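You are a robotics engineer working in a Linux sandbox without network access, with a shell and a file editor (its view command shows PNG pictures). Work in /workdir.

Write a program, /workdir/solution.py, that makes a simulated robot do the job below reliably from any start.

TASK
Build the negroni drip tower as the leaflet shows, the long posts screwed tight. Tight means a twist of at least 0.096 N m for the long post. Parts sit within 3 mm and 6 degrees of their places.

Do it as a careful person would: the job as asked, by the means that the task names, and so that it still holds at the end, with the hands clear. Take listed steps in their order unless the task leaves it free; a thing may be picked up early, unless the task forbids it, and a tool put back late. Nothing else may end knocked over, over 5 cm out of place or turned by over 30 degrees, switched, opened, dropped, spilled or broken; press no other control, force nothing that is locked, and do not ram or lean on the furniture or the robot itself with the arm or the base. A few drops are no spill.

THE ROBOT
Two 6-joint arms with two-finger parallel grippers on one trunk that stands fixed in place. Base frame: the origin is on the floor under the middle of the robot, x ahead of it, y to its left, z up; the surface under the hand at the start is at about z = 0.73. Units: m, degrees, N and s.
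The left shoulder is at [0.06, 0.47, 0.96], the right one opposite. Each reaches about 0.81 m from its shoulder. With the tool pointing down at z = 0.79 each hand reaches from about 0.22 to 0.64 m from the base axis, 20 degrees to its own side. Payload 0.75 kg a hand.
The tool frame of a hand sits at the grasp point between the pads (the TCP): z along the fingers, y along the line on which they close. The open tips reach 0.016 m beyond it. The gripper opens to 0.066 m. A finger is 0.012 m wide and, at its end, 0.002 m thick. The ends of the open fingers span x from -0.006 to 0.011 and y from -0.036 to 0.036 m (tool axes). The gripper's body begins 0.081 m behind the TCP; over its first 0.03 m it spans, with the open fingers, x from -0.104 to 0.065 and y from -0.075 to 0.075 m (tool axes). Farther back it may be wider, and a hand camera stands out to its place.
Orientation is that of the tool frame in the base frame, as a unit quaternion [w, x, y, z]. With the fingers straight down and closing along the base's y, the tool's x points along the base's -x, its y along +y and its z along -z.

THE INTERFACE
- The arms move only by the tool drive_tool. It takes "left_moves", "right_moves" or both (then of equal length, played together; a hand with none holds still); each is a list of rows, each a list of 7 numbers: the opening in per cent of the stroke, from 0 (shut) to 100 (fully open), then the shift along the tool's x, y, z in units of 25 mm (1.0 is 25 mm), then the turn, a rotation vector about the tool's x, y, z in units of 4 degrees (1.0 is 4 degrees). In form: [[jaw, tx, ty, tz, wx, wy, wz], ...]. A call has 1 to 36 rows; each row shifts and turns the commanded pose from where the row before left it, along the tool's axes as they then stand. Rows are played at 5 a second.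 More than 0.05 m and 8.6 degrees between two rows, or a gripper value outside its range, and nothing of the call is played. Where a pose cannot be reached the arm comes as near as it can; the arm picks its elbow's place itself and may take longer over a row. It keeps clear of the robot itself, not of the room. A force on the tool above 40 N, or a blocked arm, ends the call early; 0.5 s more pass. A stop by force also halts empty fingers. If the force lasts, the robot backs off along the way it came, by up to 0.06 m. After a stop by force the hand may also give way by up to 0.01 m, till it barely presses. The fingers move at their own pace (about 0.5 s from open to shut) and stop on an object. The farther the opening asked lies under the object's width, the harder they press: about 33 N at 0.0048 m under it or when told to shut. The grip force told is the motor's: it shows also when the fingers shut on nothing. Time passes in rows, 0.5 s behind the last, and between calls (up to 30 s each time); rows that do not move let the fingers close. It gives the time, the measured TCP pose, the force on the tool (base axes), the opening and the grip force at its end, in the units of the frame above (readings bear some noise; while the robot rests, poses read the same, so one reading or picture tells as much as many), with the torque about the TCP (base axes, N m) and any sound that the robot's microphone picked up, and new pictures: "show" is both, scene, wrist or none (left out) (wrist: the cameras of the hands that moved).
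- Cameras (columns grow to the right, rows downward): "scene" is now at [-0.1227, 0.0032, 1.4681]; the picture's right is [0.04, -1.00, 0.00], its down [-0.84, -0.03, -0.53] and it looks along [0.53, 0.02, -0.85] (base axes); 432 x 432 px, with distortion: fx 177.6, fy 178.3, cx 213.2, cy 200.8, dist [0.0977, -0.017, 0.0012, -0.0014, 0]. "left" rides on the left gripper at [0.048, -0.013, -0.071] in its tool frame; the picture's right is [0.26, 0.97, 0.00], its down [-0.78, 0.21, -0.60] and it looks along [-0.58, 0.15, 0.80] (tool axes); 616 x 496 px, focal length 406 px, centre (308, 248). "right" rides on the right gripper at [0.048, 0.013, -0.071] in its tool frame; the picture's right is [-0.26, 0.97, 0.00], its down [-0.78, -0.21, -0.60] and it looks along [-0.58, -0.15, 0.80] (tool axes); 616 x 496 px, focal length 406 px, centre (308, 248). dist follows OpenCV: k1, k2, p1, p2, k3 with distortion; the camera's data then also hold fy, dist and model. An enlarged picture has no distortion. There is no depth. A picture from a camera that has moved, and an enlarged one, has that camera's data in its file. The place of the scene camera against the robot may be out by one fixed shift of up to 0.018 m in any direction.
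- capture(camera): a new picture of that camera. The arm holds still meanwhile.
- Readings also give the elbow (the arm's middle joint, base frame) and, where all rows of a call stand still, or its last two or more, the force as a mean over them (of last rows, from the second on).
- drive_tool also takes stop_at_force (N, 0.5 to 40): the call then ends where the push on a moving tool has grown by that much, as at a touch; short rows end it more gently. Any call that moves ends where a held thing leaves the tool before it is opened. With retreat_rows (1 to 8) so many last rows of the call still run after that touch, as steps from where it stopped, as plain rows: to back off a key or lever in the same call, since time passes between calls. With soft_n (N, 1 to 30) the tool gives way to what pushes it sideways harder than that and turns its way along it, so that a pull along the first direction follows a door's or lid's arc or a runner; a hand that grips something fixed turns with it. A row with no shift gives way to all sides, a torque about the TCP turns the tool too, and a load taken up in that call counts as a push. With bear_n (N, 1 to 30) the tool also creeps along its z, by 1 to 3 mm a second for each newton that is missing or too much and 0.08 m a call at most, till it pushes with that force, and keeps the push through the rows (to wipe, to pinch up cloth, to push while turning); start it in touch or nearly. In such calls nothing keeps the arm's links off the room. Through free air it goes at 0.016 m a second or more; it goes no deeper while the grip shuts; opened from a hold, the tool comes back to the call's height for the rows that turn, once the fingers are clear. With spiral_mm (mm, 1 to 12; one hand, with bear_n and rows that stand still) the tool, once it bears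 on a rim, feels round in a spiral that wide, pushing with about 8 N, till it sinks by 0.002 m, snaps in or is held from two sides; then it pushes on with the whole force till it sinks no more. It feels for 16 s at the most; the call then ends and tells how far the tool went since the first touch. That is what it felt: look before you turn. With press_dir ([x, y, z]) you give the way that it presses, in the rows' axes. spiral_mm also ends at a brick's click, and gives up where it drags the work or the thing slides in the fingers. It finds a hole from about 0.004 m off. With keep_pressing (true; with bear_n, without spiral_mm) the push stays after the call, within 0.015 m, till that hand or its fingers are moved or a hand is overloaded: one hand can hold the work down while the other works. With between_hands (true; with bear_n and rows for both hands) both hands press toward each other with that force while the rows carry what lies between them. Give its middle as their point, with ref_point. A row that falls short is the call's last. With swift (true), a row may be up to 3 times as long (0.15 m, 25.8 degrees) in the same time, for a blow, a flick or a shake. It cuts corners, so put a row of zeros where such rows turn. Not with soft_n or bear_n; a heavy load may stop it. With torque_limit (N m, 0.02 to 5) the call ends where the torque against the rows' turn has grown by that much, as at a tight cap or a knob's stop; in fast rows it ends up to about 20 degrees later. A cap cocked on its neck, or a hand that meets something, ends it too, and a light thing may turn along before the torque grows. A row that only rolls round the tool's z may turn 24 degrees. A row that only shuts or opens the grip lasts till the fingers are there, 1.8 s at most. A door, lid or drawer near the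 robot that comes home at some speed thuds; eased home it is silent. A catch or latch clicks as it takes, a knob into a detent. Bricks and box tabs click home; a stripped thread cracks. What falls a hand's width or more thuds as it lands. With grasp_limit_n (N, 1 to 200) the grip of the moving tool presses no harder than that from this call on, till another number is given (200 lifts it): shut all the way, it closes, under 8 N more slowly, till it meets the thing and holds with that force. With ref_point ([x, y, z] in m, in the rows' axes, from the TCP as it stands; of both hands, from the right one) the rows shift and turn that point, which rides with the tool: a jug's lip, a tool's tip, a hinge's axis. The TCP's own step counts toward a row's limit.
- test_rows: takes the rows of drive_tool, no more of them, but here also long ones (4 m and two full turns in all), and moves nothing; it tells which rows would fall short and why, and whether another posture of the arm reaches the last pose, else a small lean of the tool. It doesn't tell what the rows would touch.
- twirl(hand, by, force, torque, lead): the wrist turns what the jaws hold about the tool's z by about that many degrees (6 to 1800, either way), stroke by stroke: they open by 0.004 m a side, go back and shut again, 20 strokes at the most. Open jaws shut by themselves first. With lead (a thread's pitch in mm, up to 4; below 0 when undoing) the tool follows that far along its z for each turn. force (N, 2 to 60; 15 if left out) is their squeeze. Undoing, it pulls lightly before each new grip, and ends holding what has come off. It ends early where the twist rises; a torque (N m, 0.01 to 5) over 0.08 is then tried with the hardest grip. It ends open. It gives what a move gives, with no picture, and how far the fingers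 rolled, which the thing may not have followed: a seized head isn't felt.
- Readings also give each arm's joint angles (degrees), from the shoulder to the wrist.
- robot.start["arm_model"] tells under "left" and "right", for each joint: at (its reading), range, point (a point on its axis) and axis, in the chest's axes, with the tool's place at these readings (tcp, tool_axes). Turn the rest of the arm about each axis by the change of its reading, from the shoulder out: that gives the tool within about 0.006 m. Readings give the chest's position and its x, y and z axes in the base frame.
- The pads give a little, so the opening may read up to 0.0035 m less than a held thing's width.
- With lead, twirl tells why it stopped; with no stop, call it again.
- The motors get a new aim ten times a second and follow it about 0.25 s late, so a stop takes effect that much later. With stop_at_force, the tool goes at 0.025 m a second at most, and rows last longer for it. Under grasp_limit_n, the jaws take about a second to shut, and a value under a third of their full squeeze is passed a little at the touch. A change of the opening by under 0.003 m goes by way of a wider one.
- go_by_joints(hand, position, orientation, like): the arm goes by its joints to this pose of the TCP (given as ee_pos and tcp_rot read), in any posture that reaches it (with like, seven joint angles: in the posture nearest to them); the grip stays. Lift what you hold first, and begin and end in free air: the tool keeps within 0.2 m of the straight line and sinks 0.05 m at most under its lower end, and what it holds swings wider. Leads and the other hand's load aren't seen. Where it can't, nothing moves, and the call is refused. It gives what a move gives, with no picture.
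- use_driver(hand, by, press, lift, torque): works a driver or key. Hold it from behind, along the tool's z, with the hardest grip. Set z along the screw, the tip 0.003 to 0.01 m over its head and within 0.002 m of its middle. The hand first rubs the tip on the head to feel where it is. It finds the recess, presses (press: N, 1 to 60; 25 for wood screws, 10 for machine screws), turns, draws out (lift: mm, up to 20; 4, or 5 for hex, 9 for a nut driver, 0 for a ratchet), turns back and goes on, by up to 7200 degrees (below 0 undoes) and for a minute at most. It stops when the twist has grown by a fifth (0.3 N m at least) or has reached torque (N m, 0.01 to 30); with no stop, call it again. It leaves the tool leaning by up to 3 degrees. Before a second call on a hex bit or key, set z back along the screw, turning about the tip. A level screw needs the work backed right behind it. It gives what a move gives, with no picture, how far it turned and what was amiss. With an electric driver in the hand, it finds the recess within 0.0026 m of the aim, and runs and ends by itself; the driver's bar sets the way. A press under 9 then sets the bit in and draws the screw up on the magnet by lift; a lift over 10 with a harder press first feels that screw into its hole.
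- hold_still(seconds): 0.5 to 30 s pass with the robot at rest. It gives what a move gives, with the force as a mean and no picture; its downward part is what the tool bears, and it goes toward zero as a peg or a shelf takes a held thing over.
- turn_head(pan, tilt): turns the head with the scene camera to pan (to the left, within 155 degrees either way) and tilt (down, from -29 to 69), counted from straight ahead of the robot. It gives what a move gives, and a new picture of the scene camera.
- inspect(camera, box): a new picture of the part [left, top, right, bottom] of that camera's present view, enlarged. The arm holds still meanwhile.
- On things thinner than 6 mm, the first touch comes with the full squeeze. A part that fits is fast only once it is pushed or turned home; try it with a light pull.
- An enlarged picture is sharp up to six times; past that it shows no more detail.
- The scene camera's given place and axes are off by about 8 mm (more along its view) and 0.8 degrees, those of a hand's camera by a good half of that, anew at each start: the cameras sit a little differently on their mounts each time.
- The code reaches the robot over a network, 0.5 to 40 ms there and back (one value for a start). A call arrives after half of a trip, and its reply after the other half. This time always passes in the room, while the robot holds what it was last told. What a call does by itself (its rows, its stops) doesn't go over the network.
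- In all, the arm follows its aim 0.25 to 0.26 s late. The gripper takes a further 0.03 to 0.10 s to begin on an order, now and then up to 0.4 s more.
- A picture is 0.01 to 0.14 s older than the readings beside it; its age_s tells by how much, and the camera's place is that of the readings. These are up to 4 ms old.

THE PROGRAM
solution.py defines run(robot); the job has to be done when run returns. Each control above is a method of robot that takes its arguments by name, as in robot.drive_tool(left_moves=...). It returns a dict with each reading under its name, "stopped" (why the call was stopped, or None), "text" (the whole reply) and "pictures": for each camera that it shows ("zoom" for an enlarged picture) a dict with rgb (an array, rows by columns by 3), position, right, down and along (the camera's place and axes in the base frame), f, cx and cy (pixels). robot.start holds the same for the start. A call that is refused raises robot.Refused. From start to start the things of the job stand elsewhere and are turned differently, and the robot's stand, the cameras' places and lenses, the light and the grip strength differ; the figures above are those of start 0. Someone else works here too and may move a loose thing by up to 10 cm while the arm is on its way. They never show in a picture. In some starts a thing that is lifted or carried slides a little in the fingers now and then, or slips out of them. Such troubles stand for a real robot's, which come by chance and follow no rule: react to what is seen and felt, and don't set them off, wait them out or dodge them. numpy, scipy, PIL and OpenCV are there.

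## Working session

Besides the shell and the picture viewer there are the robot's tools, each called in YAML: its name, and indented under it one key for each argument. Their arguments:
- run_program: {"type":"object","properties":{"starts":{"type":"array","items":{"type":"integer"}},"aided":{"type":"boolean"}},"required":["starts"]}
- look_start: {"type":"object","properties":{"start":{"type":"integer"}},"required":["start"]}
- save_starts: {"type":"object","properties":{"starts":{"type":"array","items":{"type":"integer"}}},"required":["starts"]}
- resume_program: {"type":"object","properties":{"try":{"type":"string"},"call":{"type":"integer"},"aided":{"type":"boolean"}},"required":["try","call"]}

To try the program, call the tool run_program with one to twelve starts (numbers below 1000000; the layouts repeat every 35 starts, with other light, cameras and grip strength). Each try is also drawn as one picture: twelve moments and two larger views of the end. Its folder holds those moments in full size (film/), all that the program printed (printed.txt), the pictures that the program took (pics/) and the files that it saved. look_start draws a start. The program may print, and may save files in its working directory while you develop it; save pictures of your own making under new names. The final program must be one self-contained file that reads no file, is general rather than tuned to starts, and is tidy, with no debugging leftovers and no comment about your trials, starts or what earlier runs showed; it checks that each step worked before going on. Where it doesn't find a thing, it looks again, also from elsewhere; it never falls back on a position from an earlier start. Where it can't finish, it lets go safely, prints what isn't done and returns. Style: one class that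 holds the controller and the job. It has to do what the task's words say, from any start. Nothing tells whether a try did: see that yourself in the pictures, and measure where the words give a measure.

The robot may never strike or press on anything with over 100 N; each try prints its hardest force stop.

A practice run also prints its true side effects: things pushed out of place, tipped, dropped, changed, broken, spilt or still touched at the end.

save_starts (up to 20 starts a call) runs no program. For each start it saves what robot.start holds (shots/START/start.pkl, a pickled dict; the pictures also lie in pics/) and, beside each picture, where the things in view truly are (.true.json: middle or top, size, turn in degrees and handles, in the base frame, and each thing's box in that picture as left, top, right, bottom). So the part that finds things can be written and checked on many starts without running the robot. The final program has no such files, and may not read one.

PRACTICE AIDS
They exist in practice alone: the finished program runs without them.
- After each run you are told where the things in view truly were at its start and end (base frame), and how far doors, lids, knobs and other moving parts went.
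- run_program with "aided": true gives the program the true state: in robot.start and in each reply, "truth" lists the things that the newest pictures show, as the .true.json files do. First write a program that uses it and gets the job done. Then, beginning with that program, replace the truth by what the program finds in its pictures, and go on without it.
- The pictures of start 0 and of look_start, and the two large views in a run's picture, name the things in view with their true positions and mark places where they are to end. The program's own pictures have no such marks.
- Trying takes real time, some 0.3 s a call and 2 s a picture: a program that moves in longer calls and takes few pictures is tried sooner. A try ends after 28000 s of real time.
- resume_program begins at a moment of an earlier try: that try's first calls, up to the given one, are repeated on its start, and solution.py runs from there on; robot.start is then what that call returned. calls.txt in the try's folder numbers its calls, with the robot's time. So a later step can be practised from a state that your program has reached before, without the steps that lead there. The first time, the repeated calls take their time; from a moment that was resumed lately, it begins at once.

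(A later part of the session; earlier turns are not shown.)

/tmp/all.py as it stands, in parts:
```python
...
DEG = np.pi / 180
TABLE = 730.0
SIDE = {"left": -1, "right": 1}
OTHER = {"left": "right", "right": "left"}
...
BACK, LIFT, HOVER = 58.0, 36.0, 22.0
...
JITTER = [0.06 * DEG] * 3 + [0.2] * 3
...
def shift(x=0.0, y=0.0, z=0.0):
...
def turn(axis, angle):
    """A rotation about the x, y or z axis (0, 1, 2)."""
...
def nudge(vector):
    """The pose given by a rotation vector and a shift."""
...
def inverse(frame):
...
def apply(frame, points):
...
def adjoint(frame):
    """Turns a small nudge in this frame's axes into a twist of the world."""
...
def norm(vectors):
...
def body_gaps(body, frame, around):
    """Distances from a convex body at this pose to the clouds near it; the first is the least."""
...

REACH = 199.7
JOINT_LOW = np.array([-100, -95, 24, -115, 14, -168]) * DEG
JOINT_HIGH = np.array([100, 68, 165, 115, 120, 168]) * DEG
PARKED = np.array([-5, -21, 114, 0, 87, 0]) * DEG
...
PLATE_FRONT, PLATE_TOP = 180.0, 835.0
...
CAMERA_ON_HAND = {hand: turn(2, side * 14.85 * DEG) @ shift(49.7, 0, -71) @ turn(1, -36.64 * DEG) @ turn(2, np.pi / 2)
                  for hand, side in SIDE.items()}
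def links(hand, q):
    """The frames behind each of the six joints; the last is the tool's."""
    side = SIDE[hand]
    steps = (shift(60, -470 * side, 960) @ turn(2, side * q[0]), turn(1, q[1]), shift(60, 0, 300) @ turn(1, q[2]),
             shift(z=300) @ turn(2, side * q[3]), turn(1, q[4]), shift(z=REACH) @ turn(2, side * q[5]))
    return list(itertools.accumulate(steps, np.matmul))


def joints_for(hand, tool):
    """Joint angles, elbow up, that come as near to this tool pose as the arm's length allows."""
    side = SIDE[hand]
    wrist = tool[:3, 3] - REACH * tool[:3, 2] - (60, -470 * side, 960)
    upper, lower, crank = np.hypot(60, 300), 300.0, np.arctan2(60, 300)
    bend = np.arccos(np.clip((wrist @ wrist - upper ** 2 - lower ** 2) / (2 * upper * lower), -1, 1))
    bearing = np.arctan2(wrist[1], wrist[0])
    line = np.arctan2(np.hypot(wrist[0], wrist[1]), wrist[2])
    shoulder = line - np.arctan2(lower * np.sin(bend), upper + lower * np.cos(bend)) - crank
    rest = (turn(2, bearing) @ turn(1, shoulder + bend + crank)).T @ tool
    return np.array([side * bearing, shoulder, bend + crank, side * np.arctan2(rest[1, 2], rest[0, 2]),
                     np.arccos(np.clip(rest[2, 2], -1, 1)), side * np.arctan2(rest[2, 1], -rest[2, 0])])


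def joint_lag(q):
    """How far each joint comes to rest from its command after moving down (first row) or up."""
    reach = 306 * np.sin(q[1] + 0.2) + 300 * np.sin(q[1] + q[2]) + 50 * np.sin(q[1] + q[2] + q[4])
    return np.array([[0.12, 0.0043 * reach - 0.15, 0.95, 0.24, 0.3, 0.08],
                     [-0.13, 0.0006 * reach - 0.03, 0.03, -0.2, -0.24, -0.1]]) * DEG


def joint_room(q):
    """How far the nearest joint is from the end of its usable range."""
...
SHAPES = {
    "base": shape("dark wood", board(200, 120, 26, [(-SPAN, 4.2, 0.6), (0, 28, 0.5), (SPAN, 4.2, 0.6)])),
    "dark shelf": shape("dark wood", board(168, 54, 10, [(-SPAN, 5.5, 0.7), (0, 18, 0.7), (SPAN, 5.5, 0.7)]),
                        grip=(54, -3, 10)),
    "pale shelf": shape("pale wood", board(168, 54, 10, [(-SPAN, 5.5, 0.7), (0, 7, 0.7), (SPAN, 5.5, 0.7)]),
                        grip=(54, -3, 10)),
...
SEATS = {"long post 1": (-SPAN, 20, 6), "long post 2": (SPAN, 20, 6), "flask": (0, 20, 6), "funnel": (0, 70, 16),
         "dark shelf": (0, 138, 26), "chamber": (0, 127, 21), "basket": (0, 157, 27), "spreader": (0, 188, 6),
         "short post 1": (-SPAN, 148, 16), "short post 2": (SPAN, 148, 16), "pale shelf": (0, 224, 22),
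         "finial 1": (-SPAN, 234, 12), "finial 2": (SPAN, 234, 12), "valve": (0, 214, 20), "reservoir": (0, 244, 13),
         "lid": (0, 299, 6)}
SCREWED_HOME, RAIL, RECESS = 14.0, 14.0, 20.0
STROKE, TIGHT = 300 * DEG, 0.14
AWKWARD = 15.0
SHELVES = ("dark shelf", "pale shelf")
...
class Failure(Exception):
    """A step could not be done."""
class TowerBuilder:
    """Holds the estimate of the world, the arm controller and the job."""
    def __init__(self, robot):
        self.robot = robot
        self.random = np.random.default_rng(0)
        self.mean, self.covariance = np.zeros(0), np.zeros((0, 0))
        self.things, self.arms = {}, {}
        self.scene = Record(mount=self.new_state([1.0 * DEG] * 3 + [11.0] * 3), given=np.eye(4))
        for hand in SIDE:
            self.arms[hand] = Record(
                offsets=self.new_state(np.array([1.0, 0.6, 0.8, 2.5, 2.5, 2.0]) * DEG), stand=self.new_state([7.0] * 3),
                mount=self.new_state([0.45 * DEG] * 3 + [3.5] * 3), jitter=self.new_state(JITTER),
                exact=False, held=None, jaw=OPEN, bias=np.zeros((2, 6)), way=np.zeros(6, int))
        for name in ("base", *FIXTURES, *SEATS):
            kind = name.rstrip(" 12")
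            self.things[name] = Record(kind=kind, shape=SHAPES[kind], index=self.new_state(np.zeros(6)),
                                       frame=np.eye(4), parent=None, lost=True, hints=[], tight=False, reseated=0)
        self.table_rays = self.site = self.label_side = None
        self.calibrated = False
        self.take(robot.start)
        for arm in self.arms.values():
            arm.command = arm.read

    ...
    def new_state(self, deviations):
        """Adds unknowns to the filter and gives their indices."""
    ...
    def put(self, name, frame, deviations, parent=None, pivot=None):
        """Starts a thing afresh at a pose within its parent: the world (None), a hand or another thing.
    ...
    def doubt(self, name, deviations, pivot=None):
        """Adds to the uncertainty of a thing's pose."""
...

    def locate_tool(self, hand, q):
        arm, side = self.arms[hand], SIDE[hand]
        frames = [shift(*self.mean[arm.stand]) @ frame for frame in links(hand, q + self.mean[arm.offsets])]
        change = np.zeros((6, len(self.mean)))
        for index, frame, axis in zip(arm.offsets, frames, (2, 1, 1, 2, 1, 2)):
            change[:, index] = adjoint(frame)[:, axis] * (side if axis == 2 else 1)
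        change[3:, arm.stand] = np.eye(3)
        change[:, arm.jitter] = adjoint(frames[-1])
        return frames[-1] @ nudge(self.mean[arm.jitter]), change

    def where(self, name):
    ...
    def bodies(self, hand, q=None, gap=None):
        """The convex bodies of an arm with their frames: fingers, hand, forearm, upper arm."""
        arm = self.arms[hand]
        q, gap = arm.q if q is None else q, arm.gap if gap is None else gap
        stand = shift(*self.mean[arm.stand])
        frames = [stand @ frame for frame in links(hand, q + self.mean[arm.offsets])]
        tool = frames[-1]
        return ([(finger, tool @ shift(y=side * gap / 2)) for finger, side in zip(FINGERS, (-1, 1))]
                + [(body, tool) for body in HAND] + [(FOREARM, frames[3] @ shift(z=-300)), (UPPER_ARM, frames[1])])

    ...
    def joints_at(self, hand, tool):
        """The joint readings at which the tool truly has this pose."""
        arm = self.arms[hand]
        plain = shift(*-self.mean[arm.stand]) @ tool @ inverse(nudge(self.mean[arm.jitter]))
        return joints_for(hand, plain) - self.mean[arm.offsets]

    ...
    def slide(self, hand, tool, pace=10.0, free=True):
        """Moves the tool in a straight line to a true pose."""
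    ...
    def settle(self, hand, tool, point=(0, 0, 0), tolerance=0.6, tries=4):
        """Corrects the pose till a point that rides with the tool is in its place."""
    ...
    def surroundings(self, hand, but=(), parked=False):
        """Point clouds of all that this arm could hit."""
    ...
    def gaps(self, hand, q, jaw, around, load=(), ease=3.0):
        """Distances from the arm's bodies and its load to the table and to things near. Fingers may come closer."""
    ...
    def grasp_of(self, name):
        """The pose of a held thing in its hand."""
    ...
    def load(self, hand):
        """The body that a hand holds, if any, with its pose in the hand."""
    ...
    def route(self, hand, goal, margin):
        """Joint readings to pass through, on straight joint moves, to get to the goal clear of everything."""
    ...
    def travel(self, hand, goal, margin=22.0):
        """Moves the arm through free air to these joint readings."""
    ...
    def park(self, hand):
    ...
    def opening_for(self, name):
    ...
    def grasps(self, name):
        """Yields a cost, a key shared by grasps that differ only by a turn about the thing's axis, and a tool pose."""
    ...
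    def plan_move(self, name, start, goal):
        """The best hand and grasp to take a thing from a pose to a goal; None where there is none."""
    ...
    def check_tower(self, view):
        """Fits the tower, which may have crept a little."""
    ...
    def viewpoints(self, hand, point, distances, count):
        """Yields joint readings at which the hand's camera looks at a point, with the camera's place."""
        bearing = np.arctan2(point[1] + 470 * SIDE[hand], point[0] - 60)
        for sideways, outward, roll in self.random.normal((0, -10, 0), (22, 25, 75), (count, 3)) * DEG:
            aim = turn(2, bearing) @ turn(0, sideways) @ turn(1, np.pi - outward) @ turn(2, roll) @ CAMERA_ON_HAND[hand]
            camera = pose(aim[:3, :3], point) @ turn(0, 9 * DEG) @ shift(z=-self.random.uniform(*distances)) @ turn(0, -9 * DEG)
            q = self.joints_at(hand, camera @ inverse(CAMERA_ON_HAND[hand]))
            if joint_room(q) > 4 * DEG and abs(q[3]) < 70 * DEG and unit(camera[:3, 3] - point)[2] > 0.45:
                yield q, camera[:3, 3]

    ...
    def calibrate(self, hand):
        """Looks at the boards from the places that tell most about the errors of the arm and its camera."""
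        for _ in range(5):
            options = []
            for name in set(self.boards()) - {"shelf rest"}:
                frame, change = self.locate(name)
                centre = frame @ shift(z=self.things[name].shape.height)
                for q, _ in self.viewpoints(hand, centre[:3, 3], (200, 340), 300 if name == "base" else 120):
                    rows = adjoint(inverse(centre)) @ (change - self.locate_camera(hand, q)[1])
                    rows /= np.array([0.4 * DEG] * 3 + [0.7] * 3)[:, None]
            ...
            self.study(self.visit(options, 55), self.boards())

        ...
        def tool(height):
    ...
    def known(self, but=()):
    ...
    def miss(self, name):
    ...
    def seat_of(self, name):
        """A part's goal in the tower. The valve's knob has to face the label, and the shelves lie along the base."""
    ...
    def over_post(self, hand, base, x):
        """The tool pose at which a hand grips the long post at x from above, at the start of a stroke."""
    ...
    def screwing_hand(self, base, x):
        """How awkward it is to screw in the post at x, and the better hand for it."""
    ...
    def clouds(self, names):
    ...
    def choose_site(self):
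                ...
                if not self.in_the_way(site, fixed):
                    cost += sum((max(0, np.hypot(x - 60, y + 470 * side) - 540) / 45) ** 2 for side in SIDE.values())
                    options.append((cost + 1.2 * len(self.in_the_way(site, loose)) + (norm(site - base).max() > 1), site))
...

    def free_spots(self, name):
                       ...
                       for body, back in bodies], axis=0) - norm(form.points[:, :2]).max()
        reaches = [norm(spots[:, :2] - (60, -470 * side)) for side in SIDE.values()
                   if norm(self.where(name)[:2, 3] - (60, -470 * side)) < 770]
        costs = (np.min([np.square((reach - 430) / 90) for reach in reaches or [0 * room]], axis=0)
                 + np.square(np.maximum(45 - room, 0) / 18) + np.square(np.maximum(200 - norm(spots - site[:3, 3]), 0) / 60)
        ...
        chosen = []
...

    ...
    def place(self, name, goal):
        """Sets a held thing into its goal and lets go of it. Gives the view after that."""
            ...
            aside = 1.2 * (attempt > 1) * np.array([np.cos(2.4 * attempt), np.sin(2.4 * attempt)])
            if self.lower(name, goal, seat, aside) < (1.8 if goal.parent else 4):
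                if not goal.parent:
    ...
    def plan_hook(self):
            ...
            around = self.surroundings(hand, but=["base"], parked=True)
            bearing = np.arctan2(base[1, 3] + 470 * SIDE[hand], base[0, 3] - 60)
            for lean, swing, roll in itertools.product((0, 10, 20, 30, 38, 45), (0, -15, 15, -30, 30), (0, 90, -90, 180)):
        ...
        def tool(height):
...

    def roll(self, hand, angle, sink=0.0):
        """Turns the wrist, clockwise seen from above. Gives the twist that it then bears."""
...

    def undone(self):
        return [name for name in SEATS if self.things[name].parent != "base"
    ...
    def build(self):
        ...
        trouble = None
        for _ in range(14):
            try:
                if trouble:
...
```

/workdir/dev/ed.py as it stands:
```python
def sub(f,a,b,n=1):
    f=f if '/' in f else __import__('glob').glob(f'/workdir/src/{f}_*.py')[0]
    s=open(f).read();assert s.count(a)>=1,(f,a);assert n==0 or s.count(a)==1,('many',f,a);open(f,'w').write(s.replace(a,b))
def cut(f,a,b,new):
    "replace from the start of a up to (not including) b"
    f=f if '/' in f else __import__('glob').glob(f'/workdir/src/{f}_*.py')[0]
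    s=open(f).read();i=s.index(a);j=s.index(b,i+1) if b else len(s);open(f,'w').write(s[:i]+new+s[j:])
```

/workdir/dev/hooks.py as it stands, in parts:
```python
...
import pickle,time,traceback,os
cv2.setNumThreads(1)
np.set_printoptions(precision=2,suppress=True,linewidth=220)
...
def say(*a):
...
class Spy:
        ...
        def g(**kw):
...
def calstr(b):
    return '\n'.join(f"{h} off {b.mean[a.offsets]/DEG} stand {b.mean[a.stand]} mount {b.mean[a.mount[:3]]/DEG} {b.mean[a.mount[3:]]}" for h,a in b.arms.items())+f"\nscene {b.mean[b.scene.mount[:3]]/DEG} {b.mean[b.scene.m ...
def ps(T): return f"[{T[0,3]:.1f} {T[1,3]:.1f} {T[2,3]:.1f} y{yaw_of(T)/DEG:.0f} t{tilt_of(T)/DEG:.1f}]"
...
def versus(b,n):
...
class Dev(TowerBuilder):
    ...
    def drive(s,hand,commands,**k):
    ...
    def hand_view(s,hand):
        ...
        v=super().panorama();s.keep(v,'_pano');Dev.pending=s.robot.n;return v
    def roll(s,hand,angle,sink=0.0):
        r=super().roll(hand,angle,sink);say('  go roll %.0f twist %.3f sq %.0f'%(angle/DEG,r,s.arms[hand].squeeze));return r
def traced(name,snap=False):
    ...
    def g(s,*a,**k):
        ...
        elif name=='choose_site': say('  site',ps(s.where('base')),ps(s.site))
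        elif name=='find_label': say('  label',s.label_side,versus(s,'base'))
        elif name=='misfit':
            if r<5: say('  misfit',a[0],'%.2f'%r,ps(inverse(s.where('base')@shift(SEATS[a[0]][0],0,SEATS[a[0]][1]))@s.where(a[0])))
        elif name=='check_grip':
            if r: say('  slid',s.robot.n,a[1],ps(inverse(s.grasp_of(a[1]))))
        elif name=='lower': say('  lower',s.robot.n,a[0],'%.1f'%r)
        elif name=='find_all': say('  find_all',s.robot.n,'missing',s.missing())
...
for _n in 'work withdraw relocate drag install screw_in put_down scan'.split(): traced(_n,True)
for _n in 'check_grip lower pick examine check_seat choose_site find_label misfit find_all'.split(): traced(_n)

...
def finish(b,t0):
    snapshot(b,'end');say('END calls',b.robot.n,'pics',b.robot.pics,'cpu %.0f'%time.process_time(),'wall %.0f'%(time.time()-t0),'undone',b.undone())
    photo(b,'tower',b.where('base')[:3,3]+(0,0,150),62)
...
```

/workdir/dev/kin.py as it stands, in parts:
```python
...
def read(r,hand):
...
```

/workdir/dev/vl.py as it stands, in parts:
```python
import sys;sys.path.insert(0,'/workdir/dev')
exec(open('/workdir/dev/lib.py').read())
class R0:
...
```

```bash
cd /workdir && cat > dev/c3.py <<'E'
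exec(open('/workdir/dev/vl.py').read())
from scipy.optimize import least_squares
def torques(hand,q):
    F=links(hand,q);pts=[(1,.8,apply(F[1],(30,0,170))),(2,.3,apply(F[2],(0,0,100))),(3,.45,apply(F[3],(0,0,-50))),(4,.3,apply(F[4],(0,0,50))),(5,.55,apply(F[5],(-10,0,-95)))]
    return np.array([sum(np.cross(p-F[j][:3,3],(0,0,-9.8e-3*m))@F[j][:3,ax] for i,m,p in pts if i>=j)*(SIDE[hand] if ax==2 else 1) for j,ax in enumerate((2,1,1,2,1,2))])
k=sys.argv[1];out,W,cal,truth=pickle.load(open(f'/tmp/corr{k}.pkl','rb'));names=sorted({c[0] for o in out for c in o['C']})
for o in out: o['tau']=torques(o['hand'],o['q']);o['C']=[(n,p[::3],u[::3],m[::3]) for n,p,u,m in o['C']]
TERMS=dict(off=(6,4*DEG),stand=(3,10),mr=(3,1*DEG),mt=(3,10),f=(1,.03),flex=(6,2*DEG),lash=(6,1*DEG),gsign=(6,1*DEG),sin=(6,2*DEG),cos=(6,2*DEG),tilt=(2,1*DEG),c=(2,5),k1=(1,.05),link=(4,3))
def fit(terms):
    idx={};n=0;sd=[]
    for h in SIDE:
        for t in terms: idx[h,t]=slice(n,n+TERMS[t][0]);n+=TERMS[t][0];sd+=[TERMS[t][1]]*TERMS[t][0]
    for m in names: idx[m]=slice(n,n+3);n+=3;sd+=[15,15,2*DEG]
    sd=np.array(sd);x0=np.zeros(n)
    for h in SIDE: x0[idx[h,'off']]=cal[h][0];x0[idx[h,'stand']]=cal[h][1];x0[idx[h,'mr']]=cal[h][2][:3];x0[idx[h,'mt']]=cal[h][2][3:]
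    def res(y,per=False):
        x=y*sd;R=[];T={m:W[m]@shift(*x[idx[m]][:2])@turn(2,x[idx[m]][2]) for m in names}
        for o in out:
            h=o['hand'];g=lambda t:x[idx[h,t]] if t in terms else np.zeros(TERMS[t][0]);q=o['q']
            dq=g('off')+g('flex')*o['tau']/np.array([1,5,3,.7,.8,.05])+g('lash')*(2*o['e'][4]-1)+g('gsign')*np.tanh(o['tau']/.03)+g('sin')*np.sin(q)+g('cos')*np.cos(q)
            F=links(h,q+dq);L=g('link');tool=F[-1].copy();tool[:3,3]+=F[1][:3,2]*L[0]+F[1][:3,0]*L[1]+F[3][:3,2]*L[2]+F[4][:3,2]*L[3]
            S=shift(60,-470*SIDE[h],960);cam=shift(*g('stand'))@S@nudge([*g('tilt'),0,0,0,0])@inverse(S)@tool@CAMERA_ON_HAND[h]@nudge(np.r_[g('mr'),g('mt')]);r=[]
            for m,p,u,nr in o['C']:
                l=apply(inverse(cam)@T[m],p);w=l[:,:2]/l[:,2:];w=w*(1+g('k1')*(w*w).sum(1)[:,None]);r.append(((w*o['f']*(1+g('f'))+o['c']+g('c')-u)*nr).sum(1))
            R.append(np.concatenate(r) if r else np.zeros(0))
        return R if per else np.r_[np.concatenate(R),y]
    s=least_squares(res,x0/sd,loss='soft_l1',f_scale=.6,max_nfev=8);R=res(s.x,True);x=s.x*sd
    print(k,terms[4:],' '.join('%s rms %.2f'%(h,np.sqrt(np.mean(np.concatenate([r for r,o in zip(R,out) if o['hand']==h])**2))) for h in SIDE))
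    for h in SIDE: print('    ',h[0],*[f"{t}{x[idx[h,t]]/(DEG if TERMS[t][1]<.2 and t not in('f','k1') else .01 if t in('f','k1') else 1)}" for t in (terms if len(terms)==4 or '-v' in sys.argv else terms[4:])])
for a in sys.argv[2:]:
    if a!='-v': fit(['off','stand','mr','mt']+[t for t in a.split(',') if t!='-'])
E
export OMP_NUM_THREADS=1; (python3 dev/c3.py 5 - f flex lash gsign sin,cos > /tmp/o1 2>&1 & python3 dev/c3.py 7 - f flex lash gsign sin,cos > /tmp/o2 2>&1; wait); cat /tmp/o1 /tmp/o2
```

```text
5 [] left rms 0.58 right rms 0.77
     l off[ 1.48  0.5  -0.37 -2.94  1.69 -2.34] stand[1.61 3.38 1.62] mr[-0.38 -0.    0.14] mt[-1.12  3.16 11.7 ]
     r off[ 1.97  0.72  0.09 -7.24  0.37 -2.1 ] stand[-6.29  6.9   4.99] mr[0.09 0.21 0.05] mt[-0.55 -1.08  0.37]
5 ['f'] left rms 0.58 right rms 0.76
     l f[-0.05]
     r f[0.52]
5 ['flex'] left rms 0.57 right rms 0.73
     l flex[-0.   -0.03 -0.11  0.08  0.17 -0.  ]
     r flex[0.   0.13 0.23 0.21 0.49 0.11]
5 ['lash'] left rms 0.58 right rms 0.89
     l lash[ 0.   -0.01 -0.   -0.   -0.01  0.02]
     r lash[ 0.02  0.01 -0.02 -0.01 -0.02  0.04]
5 ['gsign'] left rms 0.58 right rms 0.76
     l gsign[-0.    0.01 -0.01  0.01  0.01 -0.01]
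     r gsign[-0.    0.03  0.01  0.03  0.03  0.08]
5 ['sin', 'cos'] left rms 0.56 right rms 0.70
     l sin[ 0.08 -0.   -0.05 -0.06  0.01  0.04] cos[-0.05  0.25  0.02  0.07  0.07 -0.03]
     r sin[-0.1   0.07  0.01 -0.08 -0.14  0.13] cos[-0.48  0.65  0.31 -0.04  0.34 -0.06]
7 [] left rms 0.61 right rms 0.59
     l off[-0.92  0.22 -0.11 -0.37  0.87  3.55] stand[ -3.17 -28.21   1.04] mr[-0.36  0.14 -0.08] mt[ 1.91  2.62 -0.21]
     r off[ 0.81 -0.04 -0.09  0.89 -0.71 -4.61] stand[  7.98 -29.27   0.12] mr[-0.04  0.25  0.03] mt[-3.56  2.66  3.28]
7 ['f'] left rms 0.61 right rms 0.59
     l f[0.06]
     r f[-0.04]
7 ['flex'] left rms 0.61 right rms 0.59
     l flex[ 0.   -0.07 -0.02 -0.03 -0.01  0.01]
     r flex[-0.   -0.06 -0.01  0.14  0.06  0.01]
7 ['lash'] left rms 0.61 right rms 0.59
     l lash[ 0.01 -0.01  0.   -0.   -0.01  0.01]
     r lash[ 0.    0.    0.01 -0.02 -0.01  0.  ]
7 ['gsign'] left rms 0.61 right rms 0.59
     l gsign[ 0.    0.01 -0.    0.    0.01  0.02]
     r gsign[ 0.   -0.   -0.01  0.02  0.01  0.01]
7 ['sin', 'cos'] left rms 0.60 right rms 0.58
     l sin[ 0.12  0.08 -0.08  0.    0.04  0.02] cos[ 0.11  0.15 -0.06 -0.01 -0.01 -0.  ]
     r sin[-0.03 -0.01 -0.34 -0.1   0.13 -0.05] cos[ 0.1   0.89  0.17 -0.08  0.16 -0.01]
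```

```bash
cd /workdir && python3 - <<'E'
s=open('dev/c3.py').read()
s=s.replace("sd+=[15,15,2*DEG]","sd+=[60,60,5*DEG]").replace("loss='soft_l1',f_scale=.6,max_nfev=8","max_nfev=9,method='trf',x_scale='jac'")
s=s.replace("x0[idx[h,'stand']]=cal[h][1];","").replace("fit(['off','stand','mr','mt']+","fit(['off','mr','mt']+").replace("terms[4:]","terms[3:]").replace("len(terms)==4","len(terms)==3")
s=s.replace("for a in sys.argv[2:]:","""    E=[]
    for m in names:
        c=apply(W[m]@shift(*x[idx[m]][:2]),SHAPES[m.rstrip(' 12')].centre);ts=[t for t in truth if t['kind']==m.rstrip(' 12')]
        if ts and m in('base','dark shelf','long post 1'): E.append(min((c-t['c'] for t in ts),key=norm).round(1))
    print('     err',*E)
for a in sys.argv[2:]:""")
open('dev/c3.py','w').write(s)
E
export OMP_NUM_THREADS=1; ( (python3 dev/c3.py 5 - stand flex -v; python3 dev/c3.py 3 - stand -v) > /tmp/o1 2>&1 & (python3 dev/c3.py 7 - stand -v; python3 dev/c3.py 12 - stand -v) > /tmp/o2 2>&1; wait); cat /tmp/o1 /tmp/o2
```

```text
5 [] left rms 0.64 right rms 0.98
     l off[ 1.13  0.37 -0.45 -2.92  1.76 -2.24] mr[-0.35  0.02  0.21] mt[-1.48  3.39 11.82]
     r off[ 2.57  0.31 -0.01 -7.2   0.65 -2.  ] mr[ 0.18  0.19 -0.01] mt[-0.26  0.17  0.08]
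     err [-5.6 -0.4  0.1] [-4.9  0.5  0.2] [-5.1  0.1 -0. ]
5 ['stand'] left rms 0.57 right rms 0.75
     l off[ 3.31  0.5  -0.36 -2.94  1.68 -2.3 ] mr[-0.37 -0.02  0.18] mt[-1.14  3.2  11.77] stand[-15.88  13.93   1.74]
     r off[ 0.13  0.75  0.07 -7.24  0.37 -2.06] mr[0.09 0.25 0.03] mt[-0.65 -1.08  0.36] stand[-53.75  18.32   5.02]
     err [-38.4  -0.9   0.2] [-26.4   1.9   0.2] [-26.8  -8.4  -0. ]
5 ['flex'] left rms 0.62 right rms 0.83
     l off[ 1.14  0.59 -0.32 -2.92  1.81 -2.23] mr[-0.35  0.03  0.21] mt[-1.47  3.6  11.63] flex[-0.   -0.06 -0.25 -0.11 -0.01 -0.05]
     r off[ 2.5   0.    0.29 -7.24  0.53 -2.04] mr[0.24 0.21 0.  ] mt[-0.43  0.64 -0.49] flex[ 0.    0.26 -0.17 -0.41 -0.15  0.06]
     err [-5.2 -1.   0.1] [-4.3  0.2  0.2] [-4.4 -0.3 -0. ]
3 [] left rms 0.75 right rms 0.61
     l off[-1.48 -0.09 -0.38  3.14  0.93  2.32] mr[-0.05  0.1  -0.14] mt[ 3.08 -2.96  5.33]
     r off[ 0.32 -0.22  0.25  0.02 -1.9  -2.81] mr[-0.13  0.11 -0.07] mt[-5.82 -3.92 -2.37]
     err [ 3.4  2.3 -0.2] [ 0.4  0.6 -0.4] [1.6 3.  0.1]
3 ['stand'] left rms 0.68 right rms 0.57
     l off[ 3.44 -0.36 -0.36  3.16  1.05  2.32] mr[-0.03  0.13 -0.11] mt[ 2.79 -2.41  4.84] stand[43.37 -3.27 -2.58]
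     r off[-4.47 -0.28  0.23  0.04 -1.89 -2.77] mr[-0.12  0.09 -0.09] mt[-5.67 -4.03 -2.09] stand[-36.5   -2.02  -0.38]
     err [ 10.5 -39.5  -0.1] [ 29.7 -22.4  -0.3] [ 38.2 -49.3   0.2]
7 [] left rms 0.58 right rms 0.59
     l off[-0.29  0.14 -0.12 -0.38  0.94  3.45] mr[-0.36  0.2  -0.14] mt[ 1.8   2.82 -0.54]
     r off[ 0.1  -0.05 -0.08  0.88 -0.71 -4.52] mr[-0.05  0.34 -0.06] mt[-3.79  2.62  3.2 ]
     err [-0.4  3.  -0.3] [-2.   2.  -0.2] [-2.7  4.2 -0.1]
7 ['stand'] left rms 0.56 right rms 0.58
     l off[-0.56  0.2  -0.11 -0.38  0.88  3.47] mr[-0.36  0.2  -0.14] mt[ 1.79  2.6  -0.21] stand[  6.   -30.57   0.9 ]
     r off[ 0.46 -0.05 -0.1   0.89 -0.71 -4.48] mr[-0.04  0.32 -0.07] mt[-3.66  2.65  3.29] stand[ 11.23 -32.03   0.08]
     err [  7.3 -25.5  -0.3] [  4.6 -27.1  -0.2] [  3.4 -23.9  -0.1]
12 [] left rms 0.65 right rms 0.62
     l off[ 0.53  0.36 -0.64 -3.71 -0.06 -0.73] mr[-0.07  0.25  0.23] mt[ 1.6   2.97 -0.18]
     r off[-0.45 -0.18 -0.06  3.31 -3.26 -0.9 ] mr[-0.11 -0.39 -0.4 ] mt[ 3.28 -0.84  3.81]
     err [ 8.8  6.2 -0.3] [ 5.2  5.4 -0.2] [5.5 7.7 0.1]
12 ['stand'] left rms 0.58 right rms 0.60
     l off[-2.6   0.02 -0.54 -3.69  0.06 -0.7 ] mr[-0.07  0.28  0.25] mt[ 1.41  3.67 -0.99] stand[-11.14  -1.93  -3.47]
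     r off[ 2.83 -0.09 -0.08  3.31 -3.3  -0.87] mr[-0.09 -0.39 -0.39] mt[ 3.35 -0.9   4.07] stand[40.8  -1.56  1.09]
     err [26.3 31.1 -0.3] [ 2.4 21.  -0.2] [ 1.  37.   0.1]
```

```bash
cd /workdir && python3 - <<'E'
s=open('dev/c3.py').read()
s=s.replace("    E=[]\n","    if '-r' in sys.argv: print([round(float(np.sqrt(np.mean(r**2))),1) for r,o in zip(R,out) if o['hand']=='right'])\n    E=[]\n").replace("if a!='-v'","if a not in('-v','-r')")
open('dev/c3.py','w').write(s)
E
export OMP_NUM_THREADS=1; ( (python3 dev/c3.py 5 stand stand,tilt stand,link stand,f,c,k1 -r) > /tmp/o1 2>&1 & (python3 dev/c3.py 5 stand,flex stand,tilt,link,flex,sin,cos,f,c,k1 -r ) > /tmp/o2 2>&1; wait); cat /tmp/o1 /tmp/o2
```

```text
5 ['stand'] left rms 0.57 right rms 0.75
     l stand[-15.88  13.93   1.74]
     r stand[-53.75  18.32   5.02]
[0.7, 0.7, 0.5, 0.9, 0.7, 0.6, 0.7, 0.6, 1.0, 0.7, 0.7, 0.7, 0.7, 0.7, 0.6, 1.0, 0.8, 0.8, 0.9, 0.8, 0.8, 0.7, 0.8, 0.8, 0.7, 0.8, 0.9, 0.9, 0.8, 0.5, 0.7, 0.7]
     err [-38.4  -0.9   0.2] [-26.4   1.9   0.2] [-26.8  -8.4  -0. ]
5 ['stand', 'tilt'] left rms 0.50 right rms 0.50
     l stand[21.55 -7.17  1.26] tilt[0.24 0.1 ]
     r stand[12.18  0.43  1.8 ] tilt[-0.49 -0.44]
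[0.4, 0.7, 0.4, 0.4, 0.6, 0.4, 0.5, 0.5, 0.6, 0.5, 0.5, 0.4, 0.5, 0.5, 0.4, 0.5, 0.5, 0.5, 0.5, 0.6, 0.5, 0.4, 0.7, 0.6, 0.5, 0.5, 0.6, 0.4, 0.6, 0.3, 0.5, 0.5]
     err [13.4 -7.6  0.1] [15.5 -7.1  0.2] [15.5 -8.8 -0. ]
5 ['stand', 'link'] left rms 0.56 right rms 0.74
     l stand[-19.2   12.12   2.71] link[0.3  0.14 1.29 0.66]
     r stand[-56.48  15.81   4.56] link[ 0.29  0.12 -0.46  0.08]
[0.7, 0.7, 0.5, 0.8, 0.7, 0.6, 0.7, 0.6, 1.0, 0.7, 0.7, 0.6, 0.7, 0.7, 0.6, 1.0, 0.7, 0.8, 0.9, 0.8, 0.8, 0.7, 0.8, 0.8, 0.7, 0.8, 0.9, 0.9, 0.8, 0.6, 0.7, 0.7]
     err [-41.   -3.6   0.2] [-28.8  -0.3   0.2] [-28.8 -10.7  -0. ]
5 ['stand', 'f', 'c', 'k1'] left rms 0.56 right rms 0.74
     l stand[-18.29  12.43   1.79] f[0.11] c[0.06 1.39] k1[0.17]
     r stand[-51.9   16.4    5.15] f[0.6] c[-0.71  1.19] k1[0.04]
[0.7, 0.8, 0.5, 0.7, 0.7, 0.6, 0.7, 0.6, 1.0, 0.7, 0.6, 0.7, 0.7, 0.7, 0.6, 1.0, 0.8, 0.7, 0.8, 0.8, 0.8, 0.7, 0.8, 0.8, 0.7, 0.8, 0.9, 0.9, 0.8, 0.5, 0.7, 0.7]
     err [-38.8  -0.6   0.2] [-28.1   1.9   0.2] [-28.4  -7.3  -0. ]
5 ['stand', 'flex'] left rms 0.55 right rms 0.71
     l stand[-17.5    7.62   3.33] flex[ 0.   -0.03 -0.12  0.1   0.21  0.01]
     r stand[-51.72  12.51   6.98] flex[0.   0.11 0.22 0.17 0.42 0.1 ]
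[0.7, 0.7, 0.6, 0.7, 0.7, 0.6, 0.7, 0.7, 1.0, 0.7, 0.8, 0.5, 0.6, 0.7, 0.5, 0.9, 0.6, 0.6, 1.0, 0.9, 0.6, 0.7, 0.7, 0.7, 0.8, 0.5, 0.8, 0.9, 0.8, 0.5, 0.7, 0.6]
     err [-37.7  -5.6   0.2] [-27.1  -3.    0.2] [-27.4 -12.1  -0. ]
5 ['stand', 'tilt', 'link', 'flex', 'sin', 'cos', 'f', 'c', 'k1'] left rms 0.48 right rms 0.47
     l stand[21.39 -7.49  0.66] tilt[0.21 0.05] link[1.38 0.19 1.46 0.72] flex[-0.    0.17 -0.46  0.1   0.12 -0.09] sin[ 0.01 -0.4   0.06  0.08  0.07  0.03] cos[-0.03 -0.06  0.31  0.12  0.13  0.  ] f[-0.27] c[0.02 0.14] k1[0.01]
     r stand[13.34 -0.44  0.62] tilt[-0.6  -0.44] link[ 2.35  0.53 -0.15  0.22] flex[-0.   -0.81 -0.1  -0.29 -0.21 -0.02] sin[-0.1   0.5  -0.05 -0.18 -0.13  0.01] cos[ 0.11  0.45  0.48  0.04  0.27 -0.01] f[-0.29] c[-0.06 -0.86] k1[-0.2]
[0.4, 0.6, 0.4, 0.4, 0.5, 0.5, 0.5, 0.5, 0.6, 0.5, 0.5, 0.4, 0.5, 0.5, 0.4, 0.5, 0.5, 0.5, 0.4, 0.6, 0.5, 0.4, 0.7, 0.5, 0.4, 0.4, 0.6, 0.4, 0.5, 0.3, 0.5, 0.5]
     err [14.3 -7.2  0.1] [15.9 -6.8  0.2] [16.2 -7.9 -0. ]
```

```bash
cd /workdir && sed -i 's/stand=(3,10)/stand=(3,2)/' dev/c3.py; export OMP_NUM_THREADS=1; ( (python3 dev/c3.py 5 tilt stand,tilt -v; python3 dev/c3.py 3 tilt stand,tilt -v) > /tmp/o1 2>&1 & (python3 dev/c3.py 7 tilt stand,tilt -v; python3 dev/c3.py 12 tilt stand,tilt -v) > /tmp/o2 2>&1; wait); cat /tmp/o1 /tmp/o2
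```

```text
5 ['tilt'] left rms 0.64 right rms 0.69
     l off[ 0.99  0.43 -0.47 -2.91  1.73 -2.21] mr[-0.34  0.01  0.2 ] mt[-1.47  3.3  12.05] tilt[-0.   -0.09]
     r off[ 2.67  0.76 -0.01 -7.17  0.4  -1.95] mr[0.17 0.3  0.08] mt[-0.64 -0.82  1.25] tilt[-0.07 -0.74]
     err [-4.3  0.4  0.1] [-4.2  1.1  0.2] [-4.5  1.5 -0. ]
5 ['stand', 'tilt'] left rms 0.51 right rms 0.50
     l off[ 0.86  0.16 -0.28 -2.93  1.7  -2.3 ] mr[-0.47 -0.05  0.15] mt[-0.98  2.68 11.75] stand[ 2.24 -3.94  1.33] tilt[0.24 0.11]
     r off[ 2.38  0.41  0.1  -7.2   0.46 -2.09] mr[-0.12  0.36  0.12] mt[-1.19 -2.21  0.41] stand[1.08 3.6  1.79] tilt[-0.48 -0.43]
     err [-2.3 -0.8  0.1] [-2.7 -0.8  0.2] [-2.7 -0.4 -0. ]
3 ['tilt'] left rms 0.60 right rms 0.59
     l off[-1.54 -0.57 -0.27  3.14  1.02  2.26] mr[-0.09  0.15 -0.09] mt[ 2.75 -2.86  4.85] tilt[-0.04  0.55]
     r off[ 0.36 -0.72  0.36  0.02 -1.82 -2.89] mr[-0.24  0.16 -0.04] mt[-6.17 -4.37 -2.63] tilt[-0.25  0.34]
     err [ 1.9  2.1 -0.2] [-1.2  0.5 -0.4] [-0.8  2.7  0.1]
3 ['stand', 'tilt'] left rms 0.58 right rms 0.55
     l off[-1.39 -0.44 -0.33  3.14  1.02  2.3 ] mr[-0.05  0.19 -0.07] mt[ 2.51 -2.66  4.87] stand[ 0.32  1.07 -0.59] tilt[-0.16  0.44]
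     r off[ 0.41 -0.42  0.24  0.04 -1.87 -2.81] mr[-0.16  0.09 -0.09] mt[-5.71 -4.25 -2.18] stand[-0.4  -2.42  1.11] tilt[-0.09  0.27]
     err [ 1.7  1.3 -0.2] [-0.8  0.4 -0.4] [-0.5  1.9  0.1]
7 ['tilt'] left rms 0.55 right rms 0.56
     l off[-0.2   0.21 -0.11 -0.37  0.89  3.46] mr[-0.36  0.18 -0.16] mt[ 1.91  2.71 -0.3 ] tilt[ 0.09 -0.14]
     r off[ 0.05 -0.14 -0.06  0.89 -0.66 -4.51] mr[-0.05  0.3  -0.09] mt[-3.6   2.87  2.76] tilt[0.03 0.17]
     err [-0.6  2.5 -0.3] [-1.7  1.6 -0.2] [-2.4  3.5 -0.1]
7 ['stand', 'tilt'] left rms 0.55 right rms 0.54
     l off[-0.03  0.2  -0.11 -0.37  0.88  3.47] mr[-0.36  0.18 -0.15] mt[ 1.88  2.64 -0.22] stand[1.11 0.5  0.35] tilt[ 0.07 -0.1 ]
     r off[-0.05 -0.05 -0.11  0.89 -0.7  -4.51] mr[-0.05  0.29 -0.1 ] mt[-3.5   2.61  3.13] stand[-0.89 -1.    1.73] tilt[0.07 0.28]
     err [-0.5  1.4 -0.3] [-1.   1.  -0.2] [-1.3  2.4 -0.1]
12 ['tilt'] left rms 0.49 right rms 0.58
     l off[ 0.42 -0.57 -0.39 -3.67  0.07 -0.73] mr[-0.28  0.26  0.23] mt[ 1.56  2.48 -1.09] tilt[0.43 0.66]
     r off[-0.27  0.1  -0.18  3.29 -3.25 -0.89] mr[-0.03 -0.41 -0.41] mt[ 3.39 -0.32  3.69] tilt[ 0.21 -0.06]
     err [ 7.7  8.4 -0.3] [ 3.3  7.4 -0.2] [ 3.8 10.2  0.1]
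12 ['stand', 'tilt'] left rms 0.48 right rms 0.55
     l off[ 0.46 -0.51 -0.44 -3.67  0.08 -0.72] mr[-0.24  0.26  0.24] mt[ 1.53  2.66 -1.05] stand[ 1.47  0.96 -0.47] tilt[0.37 0.6 ]
     r off[-0.26  0.23 -0.2   3.28 -3.31 -0.89] mr[-0.   -0.41 -0.41] mt[ 3.42 -0.4   3.9 ] stand[ 2.01 -0.28  2.57] tilt[0.26 0.12]
     err [ 9.1  8.5 -0.3] [ 4.9  7.9 -0.2] [ 5.3 10.5  0.1]
```

```bash
cd /workdir && cat > /tmp/e.py <<'E'
exec(open('/workdir/dev/ed.py').read())
sub('b','''                offsets=self.new_state(np.array([1.0, 0.6, 0.8, 2.5, 2.5, 2.0]) * DEG), stand=self.new_state([7.0] * 3),
                mount=self.new_state([0.45 * DEG] * 3 + [3.5] * 3), jitter=self.new_state(JITTER),
''','''                offsets=self.new_state(np.array([1.2, 0.5, 0.4, 3.8, 2.0, 3.0]) * DEG),
                stand=self.new_state([0.4 * DEG, 0.4 * DEG, 0, 4.0, 4.0, 2.5]),
                mount=self.new_state([0.35 * DEG] * 3 + [3.5, 3.5, 6.0]), jitter=self.new_state(JITTER),
''')
cut('b','    def locate_tool(self, hand, q):','        change[:, arm.jitter]','''    def stand_error(self, hand):
        """The small motion by which a whole arm sits off its given place."""
        return SHOULDER[hand] @ nudge(self.mean[self.arms[hand].stand]) @ inverse(SHOULDER[hand])

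    def locate_tool(self, hand, q):
        arm, side, stand = self.arms[hand], SIDE[hand], self.stand_error(hand)
        frames = [stand @ frame for frame in links(hand, q + self.mean[arm.offsets])]
        change = np.zeros((6, len(self.mean)))
        for index, frame, axis in zip(arm.offsets, frames, (2, 1, 1, 2, 1, 2)):
            change[:, index] = adjoint(frame)[:, axis] * (side if axis == 2 else 1)
        change[:, arm.stand] = adjoint(SHOULDER[hand])
''')
sub('b','        stand = shift(*self.mean[arm.stand])\n','        stand = self.stand_error(hand)\n')
sub('c','plain = shift(*-self.mean[arm.stand]) @ tool @ inverse(nudge(self.mean[arm.jitter]))','plain = inverse(self.stand_error(hand)) @ tool @ inverse(nudge(self.mean[arm.jitter]))')
sub('a','REACH = 199.7\n','REACH = 199.7\nSHOULDER = {hand: shift(60, -470 * side, 960) for hand, side in SIDE.items()}\n')
sub('a','steps = (shift(60, -470 * side, 960) @ turn(2','steps = (SHOULDER[hand] @ turn(2')
sub('a','- (60, -470 * side, 960)\n','- SHOULDER[hand][:3, 3]\n')
sub('a','''def joint_lag(q):''','''def from_shoulder(hand, points):
    """The level distance and the bearing of points from an arm's shoulder."""
    x, y, _ = (points - SHOULDER[hand][:3, 3]).T
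    return np.hypot(x, y), np.arctan2(y, x)


def joint_lag(q):''')
sub('d','bearing = np.arctan2(point[1] + 470 * SIDE[hand], point[0] - 60)','bearing = from_shoulder(hand, point)[1]')
sub('g','bearing = np.arctan2(base[1, 3] + 470 * SIDE[hand], base[0, 3] - 60)','bearing = from_shoulder(hand, base[:3, 3])[1]')
sub('f','sum((max(0, np.hypot(x - 60, y + 470 * side) - 540) / 45) ** 2 for side in SIDE.values())','sum((max(0, from_shoulder(hand, site[:3, 3])[0] - 540) / 45) ** 2 for hand in SIDE)')
sub('f','''        reaches = [norm(spots[:, :2] - (60, -470 * side)) for side in SIDE.values()
                   if norm(self.where(name)[:2, 3] - (60, -470 * side)) < 770]
''','''        reaches = [from_shoulder(hand, spots)[0] for hand in SIDE if from_shoulder(hand, self.where(name)[:3, 3])[0] < 770]
''')
sub('d','        for _ in range(5):\n            options = []','        for _ in range(7):\n            options = []')
sub('g','< (1.8 if goal.parent else 4):','< (3 if goal.parent else 4):')
cut('g','    def roll(self, hand, angle, sink=0.0):','    def undone(self):','''    def roll(self, hand, angle):
        """Turns the wrist, clockwise seen from above and sinking a little. Gives the twist that it then bears."""
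        arm = self.arms[hand]
        angles = np.linspace(0, angle, int(abs(angle) / (23 * DEG)) + 2)[1:]
        self.drive(hand, [shift(z=-0.4 * part) @ arm.command @ turn(2, part) for part in angles])
        return -arm.torque @ arm.read[:3, 2]

    def twist_post(self, hand):
        """Turns a gripped post till the stroke ends or the pads slip. Gives the twist at which they slip."""
        while (rest := STROKE / 2 - SIDE[hand] * self.arms[hand].q[5]) > 8 * DEG:
            if self.roll(hand, min(rest, 45 * DEG)) > 0.1:
                twists = [self.roll(hand, 3 * DEG) for _ in range(5)]
                if np.mean(twists) > 0.11:
                    return np.mean(twists[1:] + [self.roll(hand, 2 * DEG) for _ in range(2)])
        return 0.0

    def screw_in(self, name):
        """Turns a long post home in strokes, till the pads slip on it with well over the twist asked for."""
        x = SEATS[name][0]
        hand = self.screwing_hand(self.where("base"), x)[1]
        if hand is None:
            raise Failure(f"the {name} is out of reach")
        arm, squeeze = self.arms[hand], 20.0

        def height_left():
            self.doubt(name, [0.4 * DEG, 0.4 * DEG, 0, 0.2, 0.2, 1.5], pivot=(x, 0, RECESS))
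            self.doubt("base", [0, 0, 1 * DEG, 1, 1, 0])
            self.check_tower(self.hand_view(hand))
            return self.grasp_of(name)[2, 3] - SCREWED_HOME

        self.park(OTHER[hand])
        arm.jaw = 38
        self.travel(hand, self.joints_at(hand, self.over_post(hand, self.where("base"), x) @ shift(z=-BACK)))
        for count in range(15):
            height_left()
            tool = self.over_post(hand, self.where("base"), x)
            if count == 0:
                self.slide(hand, tool, pace=8)
            self.settle(hand, tool, tolerance=0.9, tries=3)
            arm.jaw = 0
            self.drive(hand, [arm.command] * 3, grasp_limit_n=squeeze)
            if arm.gap < 14:
                self.miss(name)
            twist = self.twist_post(hand)
            arm.jaw = 38
            self.drive(hand, [arm.command] * 2, grasp_limit_n=200)
            if twist > TIGHT and height_left() < 2.5:
                self.put(name, shift(x, 0, SCREWED_HOME), [0.1 * DEG, 0.1 * DEG, 0, 0.15, 0.15, 0.15], "base")
                self.things[name].tight = True
                self.slide(hand, self.where(hand) @ shift(z=-BACK), free=False)
                return
            if 0 < twist <= TIGHT or count > 8:
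                squeeze += 4
            self.roll(hand, -SIDE[hand] * arm.q[5] - STROKE / 2)
        raise Failure(f"the {name} does not get tight")

''')
sub('g','        for _ in range(14):\n            try:','        for _ in range(MOST_TROUBLES):\n            try:')
sub('a','AWKWARD = 15.0','AWKWARD, MOST_TROUBLES = 15.0, 14')
H='/workdir/dev/hooks.py'
sub(H,'''    def roll(s,hand,angle,sink=0.0):
        r=super().roll(hand,angle,sink);''','''    def roll(s,hand,angle):
        r=super().roll(hand,angle);''')
sub(H,"stand {b.mean[a.stand]}","stand {b.mean[a.stand[:2]]/DEG} {b.mean[a.stand[3:]]}")
sub('/workdir/dev/lib.py',"stand {b.mean[a.stand]}","stand {b.mean[a.stand[:2]]/DEG} {b.mean[a.stand[3:]]}")
sub(H,"say('  label',s.label_side,versus(s,'base'))","say('  label',s.label_side,versus(s,'base'));say(calstr(s))")
sub(H,"say('END calls'","say(calstr(b));say('END calls'")
sub(H,"        elif name=='lower':","        elif name=='twist_post':\n            if r: say('  twist %.3f'%r,ps(s.where('base')))\n        elif name=='lower':")
sub(H,"'check_grip lower","'twist_post check_grip lower")
sub(H,"cv2.setNumThreads(1)","cv2.setNumThreads(1);MOST_TROUBLES=4")
sub(H,"            if r<5: say('  misfit'","            if .7<r<5: say('  misfit'")
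E
python3 /tmp/e.py; python3 dev/lint.py
cat >> dev/vl.py <<'E'
def sload(pat):
    f=sorted(glob.glob('/workdir/runs/'+pat))[0];b=TowerBuilder(R0());b.__dict__.update(pickle.load(open(f,'rb')))
    for t in b.things.values(): t.shape=SHAPES[t.kind]
    for a in b.arms.values():
        if len(a.stand)==3: a.stand=np.r_[b.new_state([0,0,0]),a.stand]
    return b
def who(b,hand,q,jaw,n=None,load=()):
    R=[];B=b.bodies(hand,q,jaw);B+=[(body,B[2][1]@f) for body,f in load]
    for k,(body,frame) in enumerate(B):
        x,_,z=apply(frame,body.points).T
        R.append((round((z-TABLE).min()),k,'table'));R.append((round(np.maximum(z-PLATE_TOP,x-PLATE_FRONT).min()),k,'plate'))
        for m,c in b.clouds([m for m in b.known(but=[n]) if b.things[m].parent!=hand]).items(): R.append((round(body_gaps(body,frame,c)[0]),k,m))
    return sorted(R)[:2]
def best_grasps(b,n,top=4):
    R=[]
    for hand in SIDE:
        ar=b.surroundings(hand,but=[n],parked=True)
        for cost,key,g in b.grasps(n):
            T=b.where(n)@g;qs=[b.joints_at(hand,F) for F in (T,shift(z=LIFT)@T,T@shift(z=-BACK))];room=min(joint_room(q) for q in qs)/DEG
            if room>-6 and abs(qs[0][3])<1.3 and T[2,2]<-.2 and abs(T[2,1])<.35:
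                G=[b.gaps(hand,q,b.opening_for(n),ar).min() for q in qs];R.append((min(room+2,min(G)-4),round(room,1),hand,key,np.round(qs[0]/DEG),np.round(G),qs[int(np.argmin(G))]))
    for r in sorted(R,key=lambda r:-r[0])[:top]: print('  ',*r[1:-1],who(b,r[2],r[-1],b.opening_for(n),n))
E
cat > /tmp/t.py <<'E'
exec(open('/workdir/dev/vl.py').read())
b=sload('022_start0/st/0126_relocate.pkl');print(calstr(b));best_grasps(b,'finial 1')
b=sload('022_start0/st/0321_pick.pkl' if 0 else '022_start0/st/0321_install.pkl');n='long post 2'
p=b.plan_move(n,b.where(n),b.seat_of(n));print(p.hand,p.cost,b.arms['left'].q/DEG,b.arms['right'].q/DEG);a=b.arms[p.hand];a.jaw=b.opening_for(n)
g=b.joints_at(p.hand,b.where(n)@p.grasp@shift(z=-BACK));print(g/DEG,who(b,p.hand,g,38),who(b,p.hand,a.q,38))
for k in range(3):
    t=time.time()
    try: print(len(b.route(p.hand,g,22)))
    except Failure as e: print(e)
    print(time.time()-t)
E
OMP_NUM_THREADS=1 python3 /tmp/t.py
```

```text
undefined set()
no attr set() unused methods set()
unused top set() lines 2033 long 1
left off [ 1.49 -0.04  0.32 -2.74 -0.52  0.51] stand [0. 0.] [ 1.56 -9.15  1.18] mount [0.18 0.04 0.07] [1.21 1.81 5.66]
right off [-1.44 -0.15 -0.17  2.54  2.6  -1.98] stand [0. 0.] [ -1.36 -10.02   1.23] mount [-0.04  0.18  0.03] [-0.64  3.5   3.93]
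scene [ 0.33  0.24 -0.01] [-4.97  5.16  4.76]
   -2.9 right (-40, 0, 0, 0) [ 40.  71.  39.   6.  28. -10.] [ 4. 29. 35.] [(4, 0, 'table'), (4, 1, 'table')]
   -3.2 right (45, 0, 3.5, 0) [  47.   71.   41.  -43.   32. -121.] [ 3. 20. 34.] [(3, 3, 'table'), (4, 3, 'long block')]
   -3.5 right (-40, 0, 0, 0) [ 43.  71.  38. -17.  30.  23.] [ 4. 29. 35.] [(4, 0, 'table'), (4, 1, 'table')]
   -3.4 right (-50, 0, 0, 0) [ 47.  71.  43. -54.  28.  70.] [ 2. 17. 27.] [(2, 4, 'long block'), (4, 0, 'table')]
left 0.015965527098378493 [  57.01   41.51   54.5     2.62   84.43 -150.25] [ -5.34 -21.48 114.83   0.1   86.88  -0.41]
[10.75 43.16 53.64  2.73 83.14  1.95] [(14, 0, 'long post 2'), (14, 1, 'long post 2')] [(14, 0, 'long post 1'), (14, 1, 'long post 1')]
no free way for the left arm
5.884556531906128
no free way for the left arm
5.490151405334473
no free way for the left arm
5.298362970352173
```

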